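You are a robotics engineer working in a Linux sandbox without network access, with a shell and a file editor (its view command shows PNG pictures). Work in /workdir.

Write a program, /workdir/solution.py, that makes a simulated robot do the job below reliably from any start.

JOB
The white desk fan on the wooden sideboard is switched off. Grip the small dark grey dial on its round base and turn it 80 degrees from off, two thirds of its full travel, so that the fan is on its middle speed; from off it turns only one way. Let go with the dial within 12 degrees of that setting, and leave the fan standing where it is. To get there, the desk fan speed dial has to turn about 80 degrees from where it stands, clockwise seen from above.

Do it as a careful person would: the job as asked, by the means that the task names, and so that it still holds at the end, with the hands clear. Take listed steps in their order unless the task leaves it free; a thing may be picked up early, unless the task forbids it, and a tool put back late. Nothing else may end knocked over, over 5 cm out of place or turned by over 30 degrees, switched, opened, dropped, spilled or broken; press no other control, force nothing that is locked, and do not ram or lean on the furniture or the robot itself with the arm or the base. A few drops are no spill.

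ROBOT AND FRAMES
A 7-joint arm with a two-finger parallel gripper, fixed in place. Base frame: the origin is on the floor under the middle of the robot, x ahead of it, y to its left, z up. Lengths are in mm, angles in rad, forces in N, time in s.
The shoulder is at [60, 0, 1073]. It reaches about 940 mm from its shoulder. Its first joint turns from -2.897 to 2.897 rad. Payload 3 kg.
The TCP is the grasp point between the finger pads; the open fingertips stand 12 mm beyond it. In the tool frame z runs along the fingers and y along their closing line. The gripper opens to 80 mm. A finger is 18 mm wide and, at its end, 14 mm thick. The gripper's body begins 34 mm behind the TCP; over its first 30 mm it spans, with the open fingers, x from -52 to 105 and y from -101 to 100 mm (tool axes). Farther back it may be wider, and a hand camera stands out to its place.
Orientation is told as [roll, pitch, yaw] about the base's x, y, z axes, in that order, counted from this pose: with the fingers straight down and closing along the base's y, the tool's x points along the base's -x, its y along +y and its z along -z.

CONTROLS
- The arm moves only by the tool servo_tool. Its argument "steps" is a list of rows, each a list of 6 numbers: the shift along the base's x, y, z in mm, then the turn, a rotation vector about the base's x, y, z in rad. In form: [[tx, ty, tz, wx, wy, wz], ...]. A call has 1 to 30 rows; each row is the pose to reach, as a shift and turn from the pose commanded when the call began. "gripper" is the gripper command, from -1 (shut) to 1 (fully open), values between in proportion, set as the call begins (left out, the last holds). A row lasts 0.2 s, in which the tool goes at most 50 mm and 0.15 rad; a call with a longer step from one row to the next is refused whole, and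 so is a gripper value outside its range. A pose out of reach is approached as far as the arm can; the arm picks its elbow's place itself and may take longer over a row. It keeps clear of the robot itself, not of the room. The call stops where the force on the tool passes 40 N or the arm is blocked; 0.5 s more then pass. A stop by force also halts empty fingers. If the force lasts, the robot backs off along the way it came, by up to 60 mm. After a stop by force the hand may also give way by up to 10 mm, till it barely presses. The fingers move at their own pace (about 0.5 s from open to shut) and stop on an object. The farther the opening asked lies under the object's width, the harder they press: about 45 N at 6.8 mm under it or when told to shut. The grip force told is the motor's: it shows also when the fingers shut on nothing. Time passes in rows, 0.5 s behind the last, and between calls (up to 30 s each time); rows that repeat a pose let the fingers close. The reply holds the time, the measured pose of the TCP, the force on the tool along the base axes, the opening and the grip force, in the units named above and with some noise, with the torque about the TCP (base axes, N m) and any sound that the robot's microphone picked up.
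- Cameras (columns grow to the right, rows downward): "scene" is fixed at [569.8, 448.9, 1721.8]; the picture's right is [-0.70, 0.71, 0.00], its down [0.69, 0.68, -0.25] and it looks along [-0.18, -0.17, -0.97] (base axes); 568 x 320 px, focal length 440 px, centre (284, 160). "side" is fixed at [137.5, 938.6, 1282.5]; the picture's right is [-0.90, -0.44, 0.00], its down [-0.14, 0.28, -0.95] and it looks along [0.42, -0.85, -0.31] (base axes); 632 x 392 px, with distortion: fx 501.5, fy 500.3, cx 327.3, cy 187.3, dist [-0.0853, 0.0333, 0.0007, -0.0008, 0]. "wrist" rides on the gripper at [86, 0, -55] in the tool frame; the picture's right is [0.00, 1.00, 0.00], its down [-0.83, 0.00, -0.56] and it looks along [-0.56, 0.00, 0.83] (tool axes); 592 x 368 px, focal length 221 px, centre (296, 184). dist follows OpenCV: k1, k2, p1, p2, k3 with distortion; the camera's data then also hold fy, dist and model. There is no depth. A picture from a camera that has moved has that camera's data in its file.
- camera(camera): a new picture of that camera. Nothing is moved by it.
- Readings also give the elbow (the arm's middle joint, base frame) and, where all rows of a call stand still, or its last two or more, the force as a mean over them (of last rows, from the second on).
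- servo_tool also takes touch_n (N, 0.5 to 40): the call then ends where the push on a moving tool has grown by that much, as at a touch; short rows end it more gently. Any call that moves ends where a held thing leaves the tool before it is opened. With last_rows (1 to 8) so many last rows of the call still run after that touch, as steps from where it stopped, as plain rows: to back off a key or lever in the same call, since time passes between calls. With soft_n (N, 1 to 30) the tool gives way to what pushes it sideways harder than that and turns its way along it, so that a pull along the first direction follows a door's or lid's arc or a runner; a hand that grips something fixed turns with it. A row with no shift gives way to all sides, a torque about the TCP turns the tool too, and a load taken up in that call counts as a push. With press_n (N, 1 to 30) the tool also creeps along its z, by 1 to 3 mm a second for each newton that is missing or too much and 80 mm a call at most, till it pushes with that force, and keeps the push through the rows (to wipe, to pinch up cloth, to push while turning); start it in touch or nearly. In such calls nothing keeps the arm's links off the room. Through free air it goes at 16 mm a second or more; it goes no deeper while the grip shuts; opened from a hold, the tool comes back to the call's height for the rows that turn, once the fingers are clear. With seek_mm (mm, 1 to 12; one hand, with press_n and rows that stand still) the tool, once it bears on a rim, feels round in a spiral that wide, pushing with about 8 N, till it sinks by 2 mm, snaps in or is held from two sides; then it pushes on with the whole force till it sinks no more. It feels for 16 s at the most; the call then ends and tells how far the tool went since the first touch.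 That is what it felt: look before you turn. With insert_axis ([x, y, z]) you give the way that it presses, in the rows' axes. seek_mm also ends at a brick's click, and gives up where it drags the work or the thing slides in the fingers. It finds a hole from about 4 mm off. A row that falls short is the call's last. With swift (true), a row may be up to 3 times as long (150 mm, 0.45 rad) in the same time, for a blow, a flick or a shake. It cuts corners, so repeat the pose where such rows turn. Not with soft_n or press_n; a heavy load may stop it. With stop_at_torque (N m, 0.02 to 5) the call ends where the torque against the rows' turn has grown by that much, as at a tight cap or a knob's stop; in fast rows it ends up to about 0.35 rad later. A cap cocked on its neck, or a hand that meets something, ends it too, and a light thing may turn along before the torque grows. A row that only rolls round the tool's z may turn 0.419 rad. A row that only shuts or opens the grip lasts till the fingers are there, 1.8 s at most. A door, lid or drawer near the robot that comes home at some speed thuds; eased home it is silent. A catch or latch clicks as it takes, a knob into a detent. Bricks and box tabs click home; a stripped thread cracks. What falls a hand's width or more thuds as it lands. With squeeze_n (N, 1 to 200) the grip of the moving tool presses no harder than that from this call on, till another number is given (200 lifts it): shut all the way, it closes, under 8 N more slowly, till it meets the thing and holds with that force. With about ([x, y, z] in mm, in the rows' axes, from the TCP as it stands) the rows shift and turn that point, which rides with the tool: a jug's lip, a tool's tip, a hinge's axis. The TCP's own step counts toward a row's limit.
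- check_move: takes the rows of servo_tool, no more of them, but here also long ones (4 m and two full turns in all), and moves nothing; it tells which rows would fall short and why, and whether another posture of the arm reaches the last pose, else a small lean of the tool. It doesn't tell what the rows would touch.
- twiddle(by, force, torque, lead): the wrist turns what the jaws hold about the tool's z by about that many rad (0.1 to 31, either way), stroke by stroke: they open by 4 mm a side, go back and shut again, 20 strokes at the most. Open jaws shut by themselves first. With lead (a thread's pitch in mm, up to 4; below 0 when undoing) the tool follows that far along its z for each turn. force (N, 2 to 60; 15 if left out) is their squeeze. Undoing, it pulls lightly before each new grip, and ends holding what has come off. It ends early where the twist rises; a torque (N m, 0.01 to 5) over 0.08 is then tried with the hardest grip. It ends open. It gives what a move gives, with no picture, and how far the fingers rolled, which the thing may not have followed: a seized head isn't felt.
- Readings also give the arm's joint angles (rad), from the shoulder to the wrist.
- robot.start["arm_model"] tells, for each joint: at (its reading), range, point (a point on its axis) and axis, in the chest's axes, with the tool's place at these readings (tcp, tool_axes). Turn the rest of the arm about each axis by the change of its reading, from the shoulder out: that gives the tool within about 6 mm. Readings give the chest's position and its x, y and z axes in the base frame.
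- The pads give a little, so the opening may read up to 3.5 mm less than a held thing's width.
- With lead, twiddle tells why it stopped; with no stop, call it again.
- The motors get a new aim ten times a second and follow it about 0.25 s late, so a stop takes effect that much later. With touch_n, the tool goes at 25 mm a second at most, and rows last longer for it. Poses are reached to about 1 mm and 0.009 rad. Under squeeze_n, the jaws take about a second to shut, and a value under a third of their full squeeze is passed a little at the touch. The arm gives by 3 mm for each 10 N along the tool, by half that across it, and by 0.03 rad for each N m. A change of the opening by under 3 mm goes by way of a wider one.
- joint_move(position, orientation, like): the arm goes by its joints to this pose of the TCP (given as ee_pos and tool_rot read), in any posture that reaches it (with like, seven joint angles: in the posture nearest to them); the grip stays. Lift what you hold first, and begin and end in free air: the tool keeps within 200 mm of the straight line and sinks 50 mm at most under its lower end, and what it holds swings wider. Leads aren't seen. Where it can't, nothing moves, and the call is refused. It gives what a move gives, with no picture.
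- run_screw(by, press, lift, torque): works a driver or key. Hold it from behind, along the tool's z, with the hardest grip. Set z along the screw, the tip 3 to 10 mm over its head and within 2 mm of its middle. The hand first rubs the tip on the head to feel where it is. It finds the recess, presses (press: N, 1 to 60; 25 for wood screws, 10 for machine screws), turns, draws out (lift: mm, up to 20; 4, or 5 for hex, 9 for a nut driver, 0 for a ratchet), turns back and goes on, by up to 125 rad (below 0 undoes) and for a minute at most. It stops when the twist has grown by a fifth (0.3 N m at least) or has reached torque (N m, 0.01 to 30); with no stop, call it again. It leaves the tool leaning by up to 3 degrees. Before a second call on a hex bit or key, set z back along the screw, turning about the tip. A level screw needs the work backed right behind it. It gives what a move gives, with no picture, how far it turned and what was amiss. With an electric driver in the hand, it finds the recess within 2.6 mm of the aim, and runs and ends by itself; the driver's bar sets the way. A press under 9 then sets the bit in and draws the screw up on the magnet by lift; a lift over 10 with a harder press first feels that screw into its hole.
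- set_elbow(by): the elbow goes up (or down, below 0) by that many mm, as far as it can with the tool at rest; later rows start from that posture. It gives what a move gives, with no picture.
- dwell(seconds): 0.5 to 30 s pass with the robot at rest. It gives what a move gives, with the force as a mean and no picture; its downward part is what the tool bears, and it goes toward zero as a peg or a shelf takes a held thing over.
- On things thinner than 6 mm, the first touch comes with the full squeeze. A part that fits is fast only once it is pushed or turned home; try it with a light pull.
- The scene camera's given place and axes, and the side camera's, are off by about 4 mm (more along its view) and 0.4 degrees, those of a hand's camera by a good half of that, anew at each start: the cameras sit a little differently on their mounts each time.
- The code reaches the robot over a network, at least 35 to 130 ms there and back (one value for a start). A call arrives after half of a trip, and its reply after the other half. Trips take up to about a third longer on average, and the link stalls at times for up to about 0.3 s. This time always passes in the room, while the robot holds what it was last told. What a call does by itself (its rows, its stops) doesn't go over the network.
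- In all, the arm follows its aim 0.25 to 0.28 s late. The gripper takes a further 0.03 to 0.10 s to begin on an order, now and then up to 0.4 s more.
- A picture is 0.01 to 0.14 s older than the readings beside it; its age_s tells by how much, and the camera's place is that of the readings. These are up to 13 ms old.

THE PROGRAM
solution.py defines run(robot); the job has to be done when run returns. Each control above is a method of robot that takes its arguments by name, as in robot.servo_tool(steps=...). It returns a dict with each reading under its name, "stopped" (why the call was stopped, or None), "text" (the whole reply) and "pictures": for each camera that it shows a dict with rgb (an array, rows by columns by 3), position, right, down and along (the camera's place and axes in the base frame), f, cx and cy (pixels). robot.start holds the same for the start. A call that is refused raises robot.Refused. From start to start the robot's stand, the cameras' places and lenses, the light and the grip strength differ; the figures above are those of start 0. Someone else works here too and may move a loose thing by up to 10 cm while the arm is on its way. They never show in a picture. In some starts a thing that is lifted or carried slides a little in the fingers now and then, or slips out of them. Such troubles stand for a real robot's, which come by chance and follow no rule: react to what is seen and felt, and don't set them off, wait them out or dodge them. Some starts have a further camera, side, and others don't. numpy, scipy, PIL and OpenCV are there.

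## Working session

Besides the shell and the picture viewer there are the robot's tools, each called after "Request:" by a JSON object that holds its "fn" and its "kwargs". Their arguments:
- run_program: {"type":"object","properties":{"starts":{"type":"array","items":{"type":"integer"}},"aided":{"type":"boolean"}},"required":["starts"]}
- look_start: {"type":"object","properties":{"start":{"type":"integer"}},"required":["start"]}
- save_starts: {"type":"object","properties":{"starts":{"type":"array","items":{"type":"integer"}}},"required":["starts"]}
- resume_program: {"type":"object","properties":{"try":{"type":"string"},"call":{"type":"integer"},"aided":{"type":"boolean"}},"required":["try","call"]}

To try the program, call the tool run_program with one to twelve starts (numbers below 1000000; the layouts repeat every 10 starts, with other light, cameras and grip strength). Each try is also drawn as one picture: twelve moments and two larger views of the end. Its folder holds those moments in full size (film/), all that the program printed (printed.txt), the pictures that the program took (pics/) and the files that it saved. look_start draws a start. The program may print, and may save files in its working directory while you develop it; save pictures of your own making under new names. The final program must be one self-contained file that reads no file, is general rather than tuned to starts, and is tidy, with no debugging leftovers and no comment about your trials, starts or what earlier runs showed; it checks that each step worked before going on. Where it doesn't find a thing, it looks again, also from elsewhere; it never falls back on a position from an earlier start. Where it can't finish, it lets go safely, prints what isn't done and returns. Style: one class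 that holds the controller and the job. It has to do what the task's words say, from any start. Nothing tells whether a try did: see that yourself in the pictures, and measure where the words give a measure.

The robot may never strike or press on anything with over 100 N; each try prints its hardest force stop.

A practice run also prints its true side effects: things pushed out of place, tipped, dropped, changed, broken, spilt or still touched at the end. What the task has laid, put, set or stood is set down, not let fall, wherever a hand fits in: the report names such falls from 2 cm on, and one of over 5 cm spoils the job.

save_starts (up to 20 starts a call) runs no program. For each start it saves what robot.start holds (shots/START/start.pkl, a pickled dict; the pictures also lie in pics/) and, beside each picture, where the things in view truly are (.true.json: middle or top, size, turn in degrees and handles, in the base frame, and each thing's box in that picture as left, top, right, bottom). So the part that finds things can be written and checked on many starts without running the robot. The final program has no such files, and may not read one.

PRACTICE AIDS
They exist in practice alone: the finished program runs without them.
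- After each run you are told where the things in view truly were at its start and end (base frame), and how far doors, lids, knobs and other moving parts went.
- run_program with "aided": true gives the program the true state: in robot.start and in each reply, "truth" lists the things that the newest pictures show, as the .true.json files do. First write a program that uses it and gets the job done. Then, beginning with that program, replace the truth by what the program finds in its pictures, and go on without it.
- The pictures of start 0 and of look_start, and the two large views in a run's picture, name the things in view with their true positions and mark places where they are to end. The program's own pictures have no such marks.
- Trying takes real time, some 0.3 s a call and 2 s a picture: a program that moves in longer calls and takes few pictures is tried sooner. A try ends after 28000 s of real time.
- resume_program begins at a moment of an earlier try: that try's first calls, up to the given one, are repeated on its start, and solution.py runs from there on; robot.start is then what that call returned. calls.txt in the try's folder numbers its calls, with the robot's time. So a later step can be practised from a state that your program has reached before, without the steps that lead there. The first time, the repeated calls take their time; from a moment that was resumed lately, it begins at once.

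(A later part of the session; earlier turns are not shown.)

View /workdir/pics/crop_side.png

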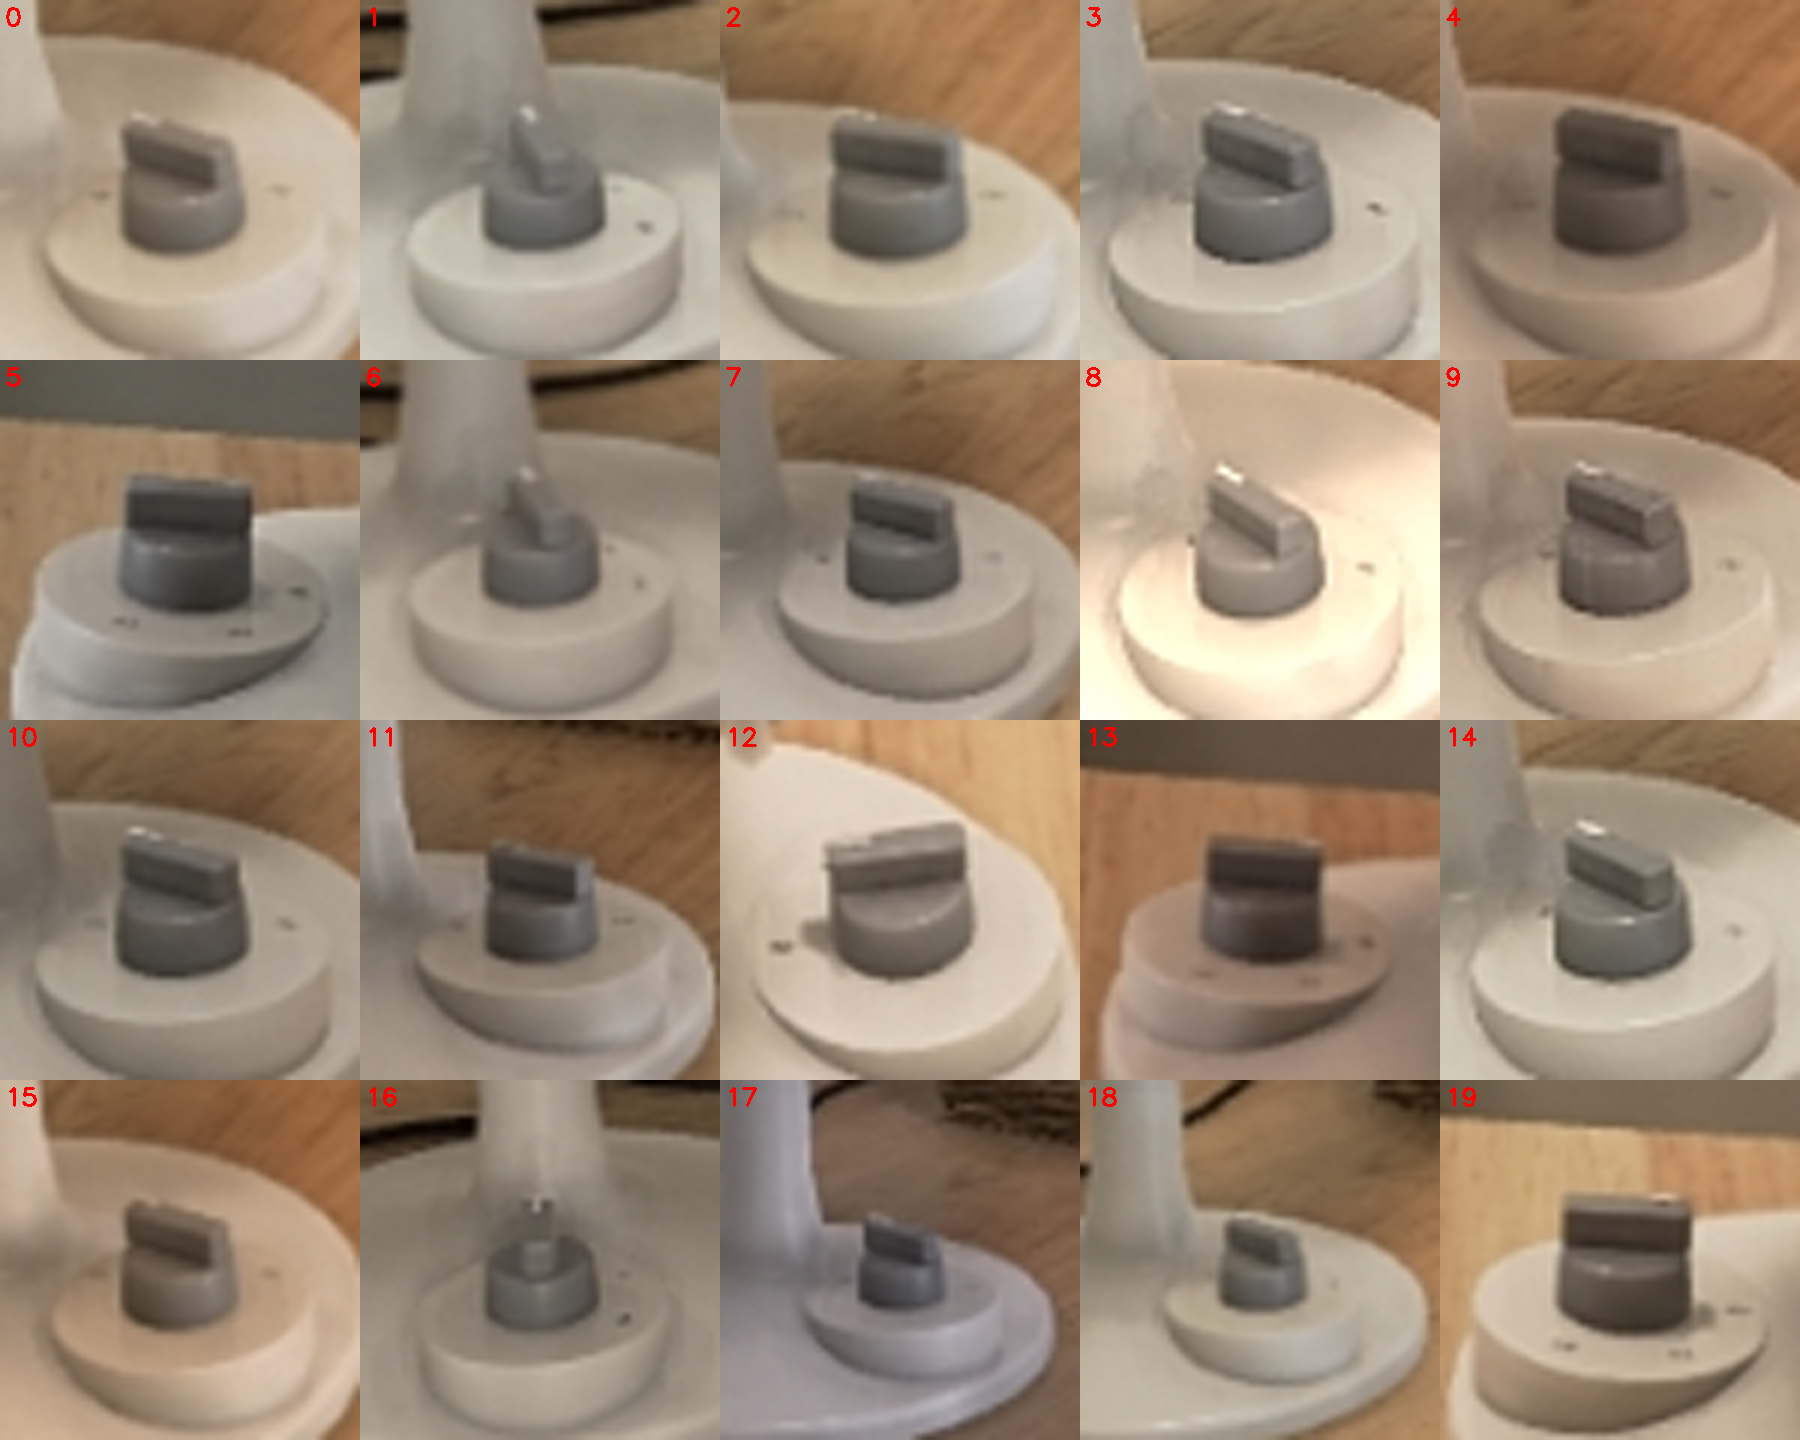

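View /workdir/pics/sheet3.png

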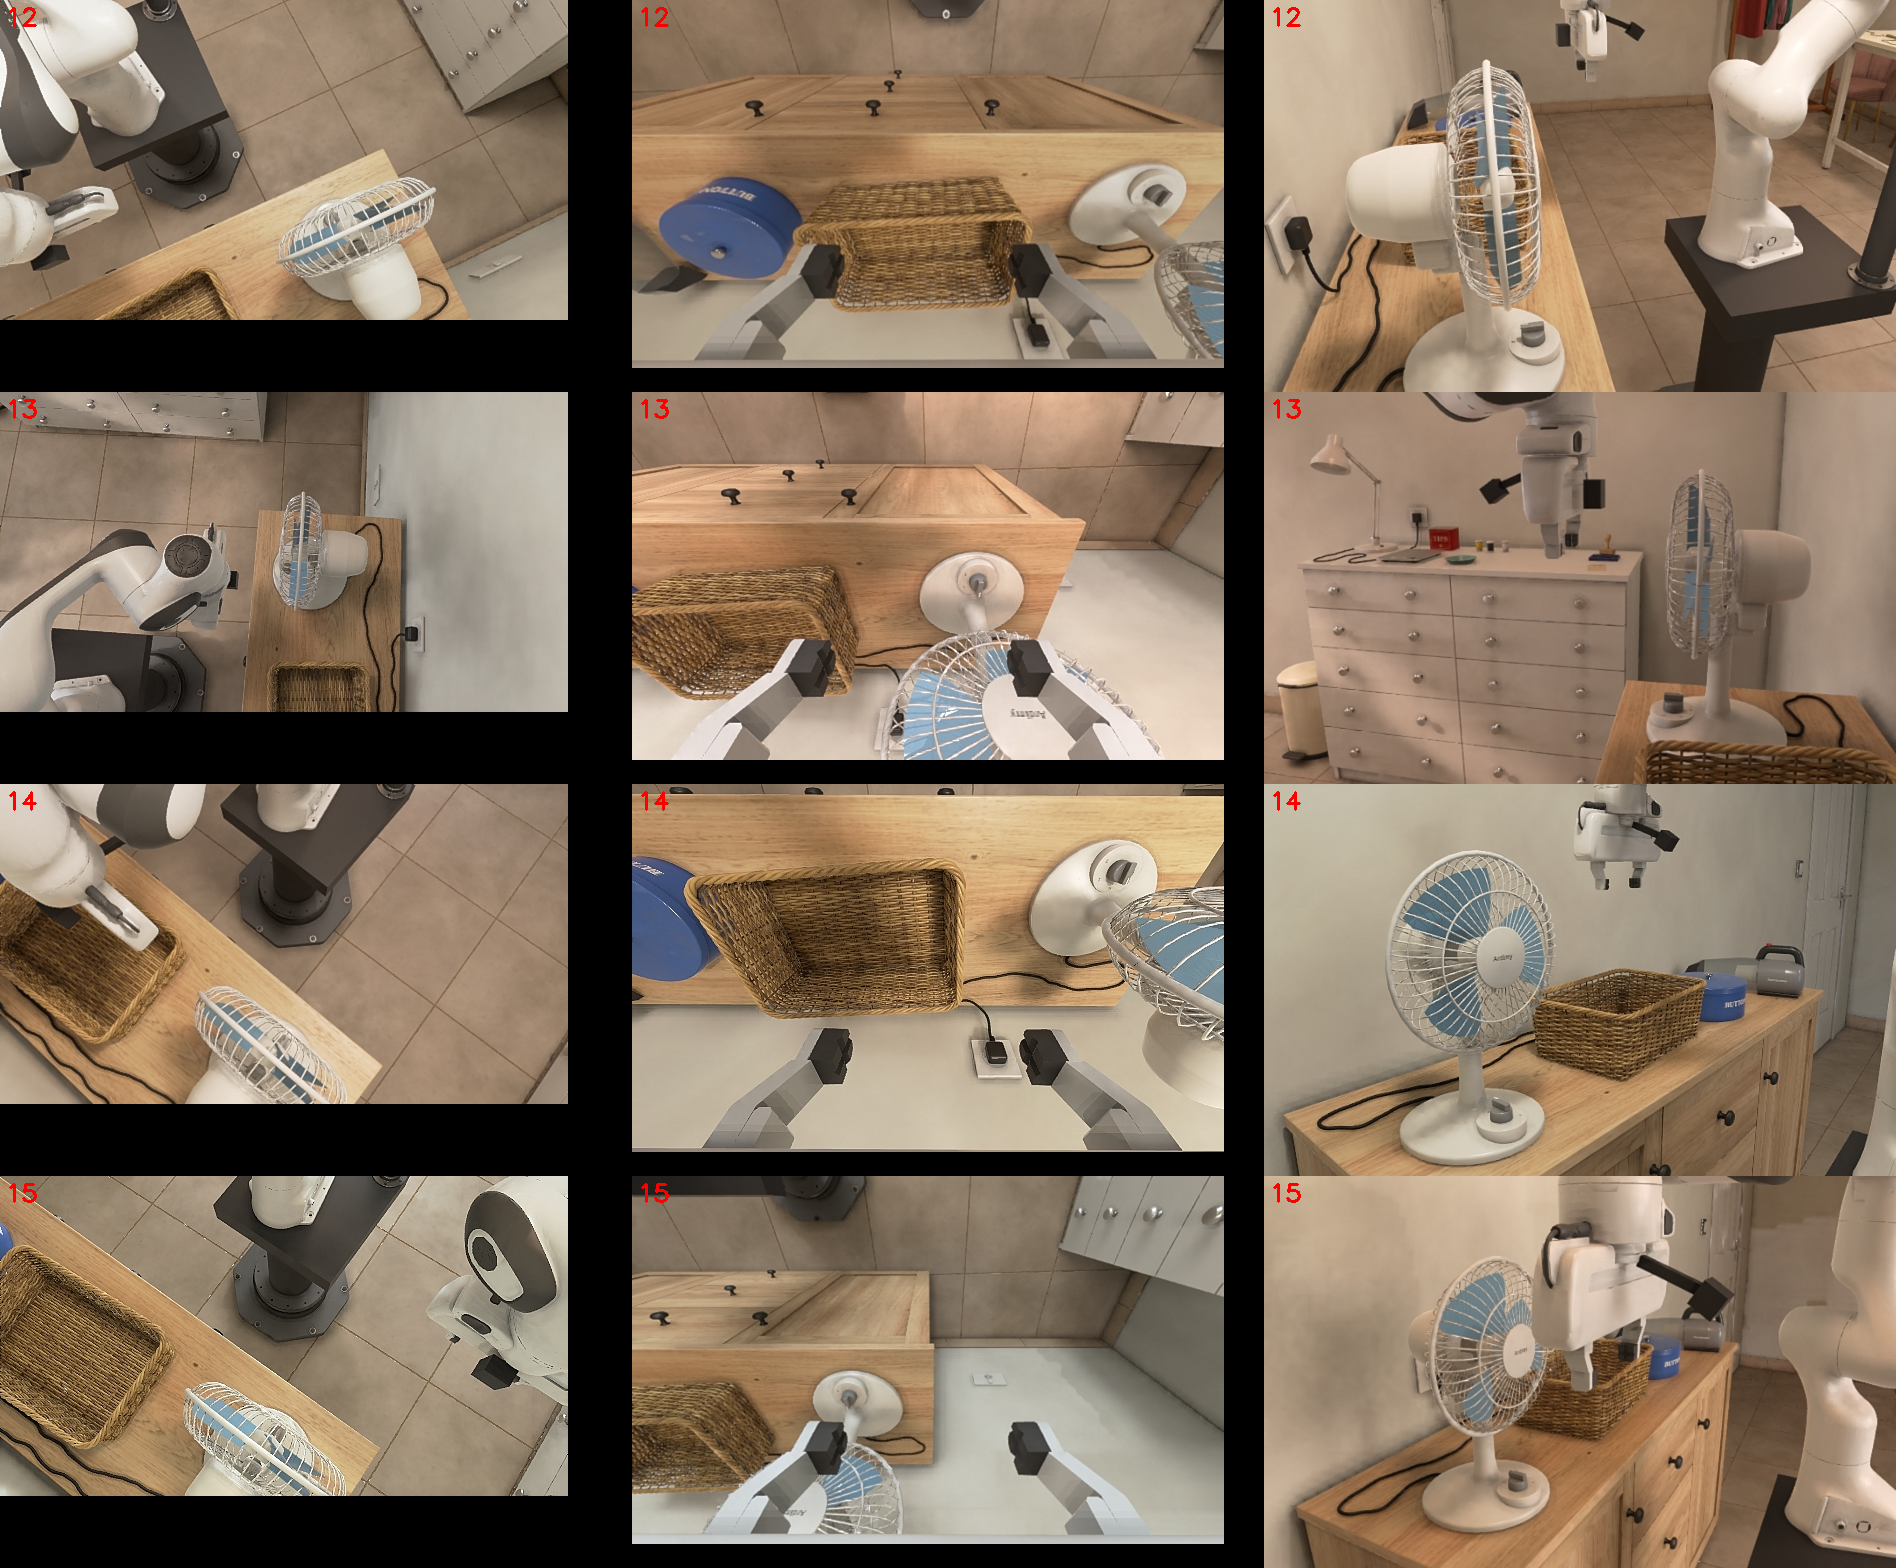

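```bash
cd /workdir; cat > solution.py <<'E'
import numpy as np, pickle
from scipy.spatial.transform import Rotation as Rot
R0=np.diag([-1.,1,-1])
def ori(tilt,az): return Rot.from_euler('xyz',[0,-np.radians(tilt),np.radians(az)]).as_matrix()@R0
class J:
    def __init__(s,robot):
        s.r=robot; s.last=robot.start; s.shots=[]
        s.p,s.R=s.pose()
    def pose(s):
        return np.array(s.last['ee_pos']),Rot.from_euler('xyz',s.last['tool_rot']).as_matrix()@R0
    def go(s,p,R,step=35,turn=0.1,hold=2,**kw):
        d=np.array(p)-s.p; w=Rot.from_matrix(R@s.R.T).as_rotvec()
        n=int(max(1,np.ceil(np.linalg.norm(d)/step),np.ceil(np.linalg.norm(w)/turn)))
        rows=[list(np.r_[d,w]*k/n) for k in range(1,n+1)]; rows+= [rows[-1]]*hold
        s.last=s.r.servo_tool(steps=rows,**kw)
        s.p,s.R=np.array(p,float),R
        pp,RR=s.pose()
        print('go',np.round(p,1),'err',np.round(pp-s.p,1),np.round(Rot.from_matrix(RR@R.T).as_rotvec(),3),s.last['stopped'],s.last['contact_force'],s.last['moment'],s.last['width'],s.last['joint angles'],list(s.last['pictures']))
        if s.last['stopped']: print(s.last['text']); s.p,s.R=pp,RR
    def shot(s,c='wrist'):
        r=s.r.camera(camera=c); s.shots.append((c,r)); return r
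    def run(s):
        D=np.array([t for t in s.last['truth'] if 'dial' in t['name']][0]['pivot'])
        s.go([D[0]-260,s.p[1],1130],ori(0,0))
        s.go(D+[-260,0,200],ori(10,0)); s.shot()
        s.go(D+[-150,0,110],ori(10,0)); s.shot()
        s.go(D+[-100,0,60],ori(0,0)); s.shot(); s.shot('side')
        s.go(D+[-50,0,50],ori(20,0)); s.shot(); s.shot('side')
        for az in (-40,0,40):
            R=ori(40,az)
            s.go(D+[0,0,17]-R[:,2]*60,R); s.shot()
        print(s.last['text'])
        s.go(D+[0,0,17]-R[:,2]*25,R,gripper=0.3); s.shot()
        s.go(D+[0,0,17],R,step=5,touch_n=6); s.shot(); s.shot('side')
        s.go(s.p,R,gripper=-1,squeeze_n=25,hold=7); s.shot(); print(s.last['text'])
        for az in range(30,-41,-10):
            s.go(s.p,ori(40,az),turn=0.05); print(s.last['text'], [t['now'] for t in s.last.get('truth',[]) if 'dial' in t['name']])
        s.shot(); s.shot('side'); s.shot('scene')
        s.go(s.p,s.R,gripper=0.3,hold=4)
        s.go(s.p-s.R[:,2]*60,s.R,step=15,gripper=0.3); s.shot()
        s.go(D+[-50,0,50],ori(20,0),gripper=1); s.shot()
        s.go(D+[-100,0,60],ori(0,0)); s.shot(); s.shot('side')
        pickle.dump(s.shots,open('shots.pkl','wb'))
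def run(robot): J(robot).run()
E
```

```text
(no output)
```

Request:
{"fn": "run_program", "kwargs": {"starts": [13], "aided": true}}

```text
start 13: the program ran to its end; ended at 50 s after 43 calls; force stops 0; side effects: none; picture: runs/002_start13/film.png
truly, at the start (base frame, mm): desk fan speed dial middle [563.0, 420.0, 867.0], turned to 0.0 degrees (shut 0.0, open 120.0); desk fan vanes middle [591.0, 420.0, 1085.0], turned to 0.0 degrees (shut 0.0, open 180.0); desk fan middle [633.0, 420.0, 1019.0], turned -90.0 degrees
truly, at the end (base frame, mm): desk fan speed dial middle [565.0, 416.0, 867.0], turned to 73.8 degrees (shut 0.0, open 120.0); desk fan middle [635.0, 419.0, 1019.0], turned -88.0 degrees; desk fan vanes middle [594.0, 418.0, 1085.0], turned to 40326.5 degrees (shut 0.0, open 180.0); desk fan cord middle [828.0, 205.0, 828.0]; desk fan plug middle [888.0, 260.0, 960.0], turned -90.0 degrees
truly, parts that move: desk fan speed dial turns from 0 (shut) to 120 (open) degrees: 0 at the start, 0 to 73.8 on the way, 73.8 at the end; desk fan vanes turns from 0 (shut) to 180 (open) degrees: 0 at the start, 0 to 40326.5 on the way, 40326.5 at the end; left sideboard door turns from 0 (shut) to 108 (open) degrees: 0 at the start, 0 to 0 on the way, 0 at the end
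54, 1.913, -1.204, 0.768, 2.072] []
time_s: 36.1
ee_pos: [566.0, 416.3, 873.5]
tool_rot: [-0.009, -0.705, -0.353]
contact_force: [4.8, -5.9, 3.7]
mean force: [5.36, -4.98, 3.06]
moment: [0.03, -0.1, -0.01]
width: 31.1
grasp_force: 19.9
joint angles: [0.649, 0.543, 0.154, 1.913, -1.204, 0.768, 2.072]
elbow: [236.8, 151.0, 1300.0]
joints allow a turn about the tool's z of: [0.0, -5.76]
chest position: [0.1, -0.2, 1073.0]
chest axes: [[1.0, 0.0, -0.0001], [0.0, 1.0, 0.0002], [0.0001, -0.0002, 1.0]]
stops so far: 1 [54.1]
go [563. 420. 873.] err [ 3.  -3.7  0.5] [-0.01  -0.004 -0.005] None [4.1, -7.3, 3.6] [0.01, -0.1, 0.01] 30.7 [0.901, 0.569, -0.101, 1.861, -0.96, 0.806, 2.07] []
time_s: 38.0
ee_pos: [566.0, 416.3, 873.5]
tool_rot: [-0.009, -0.707, -0.523]
contact_force: [4.1, -7.3, 3.6]
mean force: [4.29, -7.26, 4.5]
moment: [0.01, -0.1, 0.01]
width: 30.7
grasp_force: 19.8
joint angles: [0.901, 0.569, -0.101, 1.861, -0.96, 0.806, 2.07]
elbow: [212.4, 181.2, 1293.4]
joints allow a turn about the tool's z of: [0.0, -5.76]
chest position: [0.0, -0.2, 1073.0]
chest axes: [[1.0, 0.0, 0.0], [0.0, 1.0, 0.0002], [0.0, -0.0002, 1.0]]
heard: click
stops so far: 1 [64.0]
go [563. 420. 873.] err [ 2.7 -3.4  0.4] [-0.01  -0.006 -0.001] None [6.1, -6.8, 3.4] [-0.19, -0.22, 0.03] 30.7 [1.07, 0.625, -0.272, 1.792, -0.745, 0.881, 2.073] []
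time_s: 39.8
ee_pos: [565.7, 416.6, 873.4]
tool_rot: [-0.005, -0.709, -0.696]
contact_force: [6.1, -6.8, 3.4]
mean force: [5.11, -6.27, 3.65]
moment: [-0.19, -0.22, 0.03]
width: 30.7
grasp_force: 20.0
joint angles: [1.07, 0.625, -0.272, 1.792, -0.745, 0.881, 2.073]
elbow: [199.2, 207.3, 1283.1]
joints allow a turn about the tool's z of: [0.0, -5.934]
chest position: [0.1, -0.2, 1073.0]
chest axes: [[1.0, 0.0, -0.0001], [0.0, 1.0, 0.0002], [0.0001, -0.0002, 1.0]]
stops so far: 1 [73.8]
go [563. 420. 873.] err [ 2.7 -3.5  0.3] [-0.008 -0.006 -0.002] None [0.7, -0.8, -1.0] [0.02, -0.01, 0.02] 52.0 [1.07, 0.623, -0.272, 1.792, -0.747, 0.881, 2.075] []
go [533.5 444.8 919. ] err [-0.7 -0.3 -1.2] [-0.004  0.001 -0.002] None [0.3, 1.2, 0.0] [-0.04, -0.03, 0.03] 52.0 [1.119, 0.541, -0.241, 1.792, -0.71, 0.986, 2.059] []
go [513. 420. 906.] err [ 0.2  0.4 -0.4] [-0.004 -0.003  0.003] None [-0.9, 0.6, -0.5] [-0.02, -0.02, 0.03] 80.0 [0.799, 0.354, -0.038, 2.121, -0.534, 0.464, 1.218] []
go [463. 420. 916.] err [-1.1 -0.1 -0.1] [-0.004 -0.     0.003] None [0.6, 0.1, 0.3] [0.02, -0.01, -0.01] 80.0 [0.641, 0.307, 0.171, 2.094, -0.08, 0.749, 0.859] []
```

```bash
cd /workdir; ls runs/002_start13 runs/002_start13/pics; cat runs/002_start13/printed.txt | grep -v -e chest -e elbow | head -120; cat runs/002_start13/calls.txt | cut -c1-150 | head -30
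```

```text
runs/002_start13:
calls.txt
film
film.png
pics
printed.txt
shots.pkl
solution.py

runs/002_start13/pics:
000_scene.json
000_scene.png
000_side.json
000_side.png
000_wrist.json
000_wrist.png
003_wrist.json
003_wrist.png
006_wrist.json
006_wrist.png
008_wrist.json
008_wrist.png
009_side.json
009_side.png
011_wrist.json
011_wrist.png
012_side.json
012_side.png
015_wrist.json
015_wrist.png
017_wrist.json
017_wrist.png
020_wrist.json
020_wrist.png
022_wrist.json
022_wrist.png
024_wrist.json
024_wrist.png
025_side.json
025_side.png
028_wrist.json
028_wrist.png
039_wrist.json
039_wrist.png
040_side.json
040_side.png
041_scene.json
041_scene.png
044_wrist.json
044_wrist.png
047_wrist.json
047_wrist.png
049_wrist.json
049_wrist.png
050_side.json
050_side.png
go [ 303.   328.1 1130. ] err [ 0.3 -1.6 -1. ] [0. 0. 0.] None [-0.1, 0.5, 0.2] [0.03, 0.03, 0.03] 80.0 [0.794, -0.473, 0.119, 2.395, 0.058, 1.216, 0.88] []
go [ 303.  420. 1056.] err [ 0.1 -1.5  0.2] [ 0.003  0.004 -0.001] None [0.5, -0.3, -0.5] [-0.03, -0.02, -0.01] 80.0 [0.777, -0.222, 0.3, 2.374, -0.106, 0.899, 1.14] []
go [413. 420. 966.] err [-0.2 -0.1  0.5] [ 0.    -0.001  0.   ] None [-0.5, -0.3, -0.3] [-0.01, -0.03, -0.03] 80.0 [0.672, 0.098, 0.225, 2.272, -0.255, 0.681, 1.086] []
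go [463. 420. 916.] err [ 0.  -0.7 -2. ] [ 0.002 -0.002  0.002] None [-0.2, 0.0, 0.8] [0.04, 0.01, 0.01] 80.0 [0.59, 0.312, 0.22, 2.098, -0.099, 0.737, 0.873] []
go [513. 420. 906.] err [-1.2  0.2 -0.5] [ 0.002 -0.002  0.007] None [-0.2, 0.0, -0.1] [-0.02, -0.04, -0.01] 80.0 [0.745, 0.353, 0.016, 2.126, -0.56, 0.466, 1.234] []
go [533.5 444.8 919. ] err [0.3 1.2 0. ] [-0.001 -0.001  0.002] None [-0.3, -0.1, -0.2] [0.01, -0.01, -0.01] 80.0 [1.101, 0.539, -0.222, 1.787, -0.723, 0.991, 2.063] []
go [524.4 420.  919. ] err [ 0.5 -0.1 -0.2] [-0.004  0.005 -0.001] None [1.0, -0.9, -0.8] [-0.01, 0.01, -0.01] 80.0 [1.028, 0.353, -0.286, 2.131, -1.201, 0.403, 1.857] []
go [533.5 395.2 919. ] err [-0.5 -0.8 -0.2] [ 0.004 -0.001 -0.001] None [-0.5, -0.5, -0.4] [-0.02, 0.01, 0.0] 80.0 [0.461, 0.407, 0.096, 1.991, -2.218, -0.086, 2.086] []
time_s: 18.0
ee_pos: [533.0, 394.4, 918.8]
tool_rot: [0.003, -0.702, 0.695]
contact_force: [-0.5, -0.5, -0.4]
mean force: [-0.3, 0.33, -0.01]
moment: [-0.02, 0.01, 0.0]
width: 80.0
grasp_force: 0.0
joint angles: [0.461, 0.407, 0.096, 1.991, -2.218, -0.086, 2.086]
joints allow a turn about the tool's z of: [1.047, -6.283]
go [550.7 409.7 892.2] err [-5.4 -3.7  9. ] [ 0.004 -0.001 -0.001] stopped in row 3: the arm was blocked; the commanded pose is now the measured one [1.0, -1.0, -0.1] [-0.01, -0.02, -0.04] 52.0 [0.419, 0.478, 0.145, 1.943, -2.164, -0.056, 2.011] []
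time_s: 19.3
ee_pos: [545.3, 406.0, 901.2]
tool_rot: [0.003, -0.702, 0.695]
contact_force: [1.0, -1.0, -0.1]
moment: [-0.01, -0.02, -0.04]
width: 52.0
grasp_force: 0.0
joint angles: [0.419, 0.478, 0.145, 1.943, -2.164, -0.056, 2.011]
joints allow a turn about the tool's z of: [1.047, -6.283]
the wrist leant on something, up to 12 N
stops so far: 1
stopped in row 3: the arm was blocked; the commanded pose is now the measured one
go [563. 420. 873.] err [ 1.5 -0.5 -0.1] [-0.001 -0.003 -0.005] None [0.3, -1.1, 1.8] [-0.03, -0.06, -0.05] 52.1 [0.229, 0.606, 0.356, 1.901, -2.028, 0.052, 1.77] []
go [563. 420. 873.] err [ 1.8 -0.6 -0.1] [-0.005 -0.011 -0.003] None [2.0, -0.1, 3.7] [-0.06, -0.11, 0.08] 49.7 [0.225, 0.606, 0.361, 1.902, -2.04, 0.063, 1.777] []
time_s: 24.8
ee_pos: [564.8, 419.4, 872.9]
tool_rot: [-0.014, -0.703, 0.704]
contact_force: [2.0, -0.1, 3.7]
mean force: [2.72, 0.12, 3.45]
moment: [-0.06, -0.11, 0.08]
width: 49.7
grasp_force: 21.5
joint angles: [0.225, 0.606, 0.361, 1.902, -2.04, 0.063, 1.777]
joints allow a turn about the tool's z of: [1.047, -6.283]
the wrist leant on something, up to 9 N
stops so far: 1
go [563. 420. 873.] err [ 3.3 -3.6  0.4] [-0.008 -0.01  -0.007] None [6.3, -5.3, 0.3] [-0.01, -0.14, 0.0] 31.2 [0.258, 0.564, 0.356, 1.957, -1.922, 0.194, 1.833] []
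time_s: 26.8
ee_pos: [566.3, 416.4, 873.4]
tool_rot: [-0.016, -0.703, 0.527]
contact_force: [6.3, -5.3, 0.3]
mean force: [5.95, -6.58, 1.43]
moment: [-0.01, -0.14, 0.0]
width: 31.2
grasp_force: 20.6
joint angles: [0.258, 0.564, 0.356, 1.957, -1.922, 0.194, 1.833]
joints allow a turn about the tool's z of: [0.873, -6.283]
the wrist leant on something, up to 11 N
stops so far: 1 [3.4]
go [563. 420. 873.] err [ 3.2 -3.5  0.5] [-0.005 -0.011 -0.005] None [6.2, -5.6, 0.4] [-0.11, -0.13, 0.05] 31.1 [0.293, 0.541, 0.361, 1.988, -1.803, 0.326, 1.89] []
time_s: 28.7
ee_pos: [566.2, 416.5, 873.5]
tool_rot: [-0.011, -0.707, 0.351]
contact_force: [6.2, -5.6, 0.4]
mean force: [5.86, -5.78, 0.96]
moment: [-0.11, -0.13, 0.05]
width: 31.1
grasp_force: 20.0
joint angles: [0.293, 0.541, 0.361, 1.988, -1.803, 0.326, 1.89]
joints allow a turn about the tool's z of: [0.175, -5.585]
stops so far: 1 [13.5]
go [563. 420. 873.] err [ 3.2 -3.6  0.5] [-0.007 -0.008 -0.007] None [5.4, -6.0, 3.9] [-0.13, -0.06, 0.01] 31.1 [0.328, 0.532, 0.372, 2.0, -1.672, 0.461, 1.937] []
time_s: 30.5
ee_pos: [566.2, 416.4, 873.5]
tool_rot: [-0.011, -0.705, 0.175]
contact_force: [5.4, -6.0, 3.9]
mean force: [4.76, -7.28, 4.17]
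moment: [-0.13, -0.06, 0.01]
width: 31.1
grasp_force: 20.3
joint angles: [0.328, 0.532, 0.372, 2.0, -1.672, 0.461, 1.937]
joints allow a turn about the tool's z of: [0.0, -5.585]
stops so far: 1 [23.6]
go [563. 420. 873.] err [ 3.2 -3.7  0.5] [-0.008 -0.009 -0.004] None [4.2, -7.1, 2.4] [0.03, -0.02, 0.0] 31.1 [0.365, 0.534, 0.38, 1.99, -1.55, 0.597, 1.99] []
time_s: 32.4
ee_pos: [566.2, 416.3, 873.5]
tool_rot: [-0.01, -0.707, 0.002]
contact_force: [4.2, -7.1, 2.4]
mean force: [4.57, -7.18, 3.45]
moment: [0.03, -0.02, 0.0]
width: 31.1
grasp_force: 20.3
joint angles: [0.365, 0.534, 0.38, 1.99, -1.55, 0.597, 1.99]
joints allow a turn about the tool's z of: [0.0, -5.585]
stops so far: 1 [33.6]
go [563. 420. 873.] err [ 3.1 -3.7  0.5] [-0.007 -0.002 -0.005] None [7.3, -4.6, 3.2] [-0.19, -0.02, 0.02] 31.1 [0.398, 0.55, 0.391, 1.957, -1.426, 0.728, 2.04] []
time_s: 34.2
ee_pos: [566.1, 416.3, 873.5]
tool_rot: [-0.009, -0.701, -0.174]
contact_force: [7.3, -4.6, 3.2]
mean force: [6.7, -5.04, 2.27]
moment: [-0.19, -0.02, 0.02]
width: 31.1
grasp_force: 20.5
joint angles: [0.398, 0.55, 0.391, 1.957, -1.426, 0.728, 2.04]
joints allow a turn about the tool's z of: [0.0, -5.585]
stops so far: 1 [43.7]
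go [563. 420. 873.] err [ 3.  -3.7  0.5] [-0.009 -0.004 -0.01 ] None [4.8, -5.9, 3.7] [0.03, -0.1, -0.01] 31.1 [0.649, 0.543, 0.154, 1.913, -1.204, 0.768, 2.072] []
time_s: 36.1
ee_pos: [566.0, 416.3, 873.5]
tool_rot: [-0.009, -0.705, -0.353]
contact_force: [4.8, -5.9, 3.7]
mean force: [5.36, -4.98, 3.06]
moment: [0.03, -0.1, -0.01]
width: 31.1
grasp_force: 19.9
joint angles: [0.649, 0.543, 0.154, 1.913, -1.204, 0.768, 2.072]
joints allow a turn about the tool's z of: [0.0, -5.76]
stops so far: 1 [54.1]
go [563. 420. 873.] err [ 3.  -3.7  0.5] [-0.01  -0.004 -0.005] None [4.1, -7.3, 3.6] [0.01, -0.1, 0.01] 30.7 [0.901, 0.569, -0.101, 1.861, -0.96, 0.806, 2.07] []
time_s: 38.0
1 1.9 s servo_tool
2 3.7 s servo_tool
3 3.8 s camera
4 5.9 s servo_tool
5 6.0 s camera
6 7.7 s servo_tool
7 7.8 s camera
8 8.0 s camera
9 9.8 s servo_tool
10 10.0 s camera
11 10.1 s camera
12 12.8 s servo_tool
13 12.9 s camera
14 15.4 s servo_tool
15 15.5 s camera
16 18.0 s servo_tool
17 18.1 s camera
18 19.3 s servo_tool
19 19.4 s camera
20 22.1 s servo_tool
21 22.2 s camera
22 22.4 s camera
23 24.8 s servo_tool
24 25.0 s camera
25 26.8 s servo_tool
26 28.7 s servo_tool
27 30.5 s servo_tool
28 32.4 s servo_tool
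29 34.2 s servo_tool
30 36.1 s servo_tool
```

View /workdir/runs/002_start13/film.png

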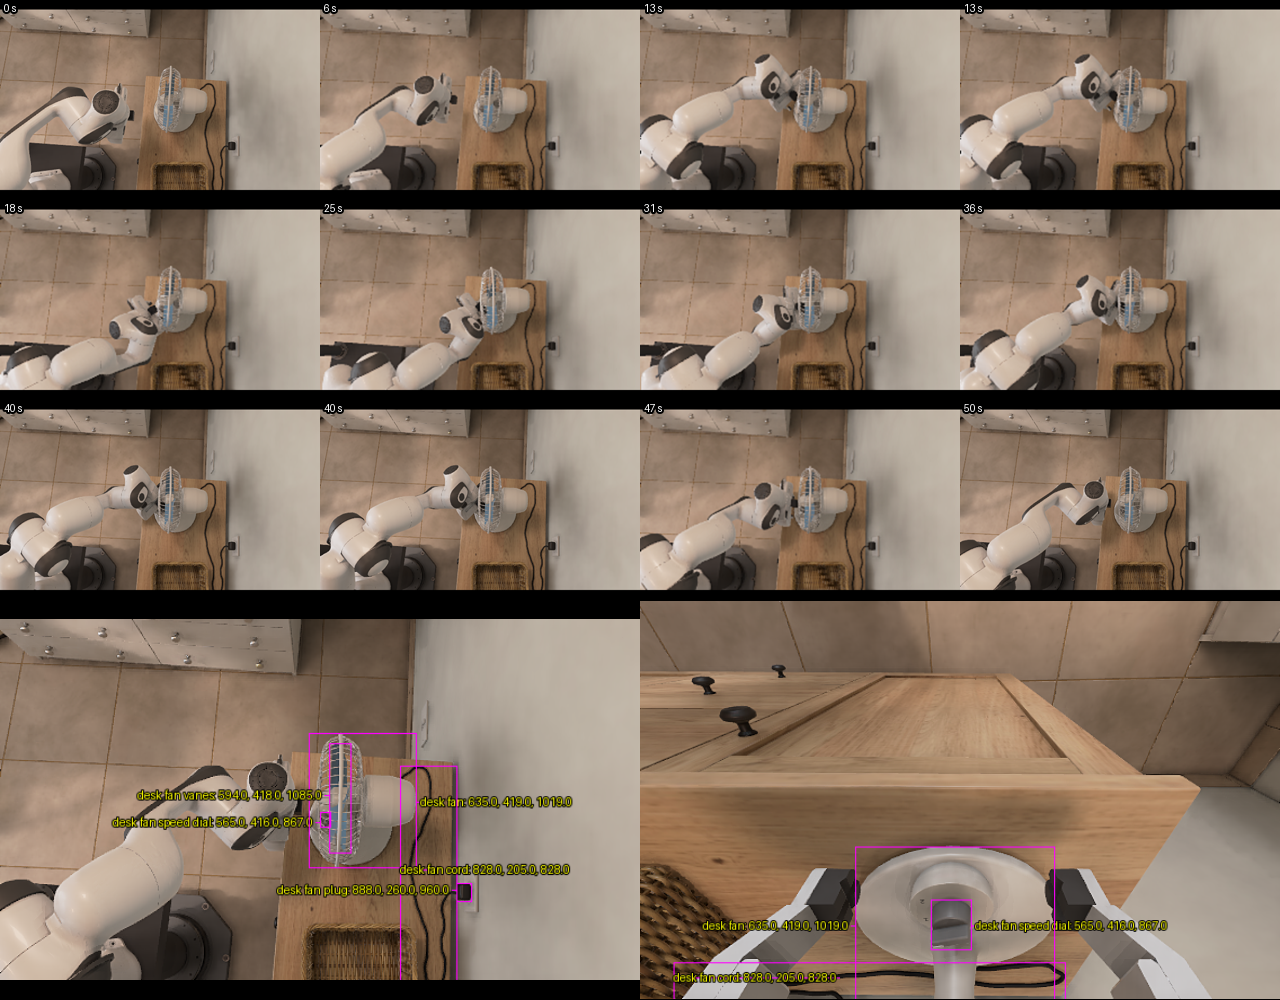

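```bash
cd /workdir; cat > mont.py <<'E'
import sys,cv2,numpy as np
out,cols,sc=sys.argv[1],int(sys.argv[2]),float(sys.argv[3])
ims=[]
for f in sys.argv[4:]:
    im=cv2.imread(f); im=cv2.resize(im,None,fx=sc,fy=sc,interpolation=cv2.INTER_CUBIC)
    cv2.putText(im,f[-40:],(5,20),0,0.5,(0,0,255),1); ims.append(im)
H=max(i.shape[0] for i in ims);W=max(i.shape[1] for i in ims)
ims=[cv2.copyMakeBorder(i,0,H-i.shape[0],0,W-i.shape[1],0) for i in ims]
while len(ims)%cols: ims.append(ims[0]*0)
cv2.imwrite(out,np.vstack([np.hstack(ims[i:i+cols]) for i in range(0,len(ims),cols)]))
E
P=runs/002_start13/pics; python3 mont.py pics/m1.png 2 1.5 $P/009_side.png $P/012_side.png $P/025_side.png $P/040_side.png; python3 mont.py pics/m2.png 3 1 $P/0{03,06,08,11,15,17,20,22,24,28,39,47}_wrist.png
```

```text
(no output)
```

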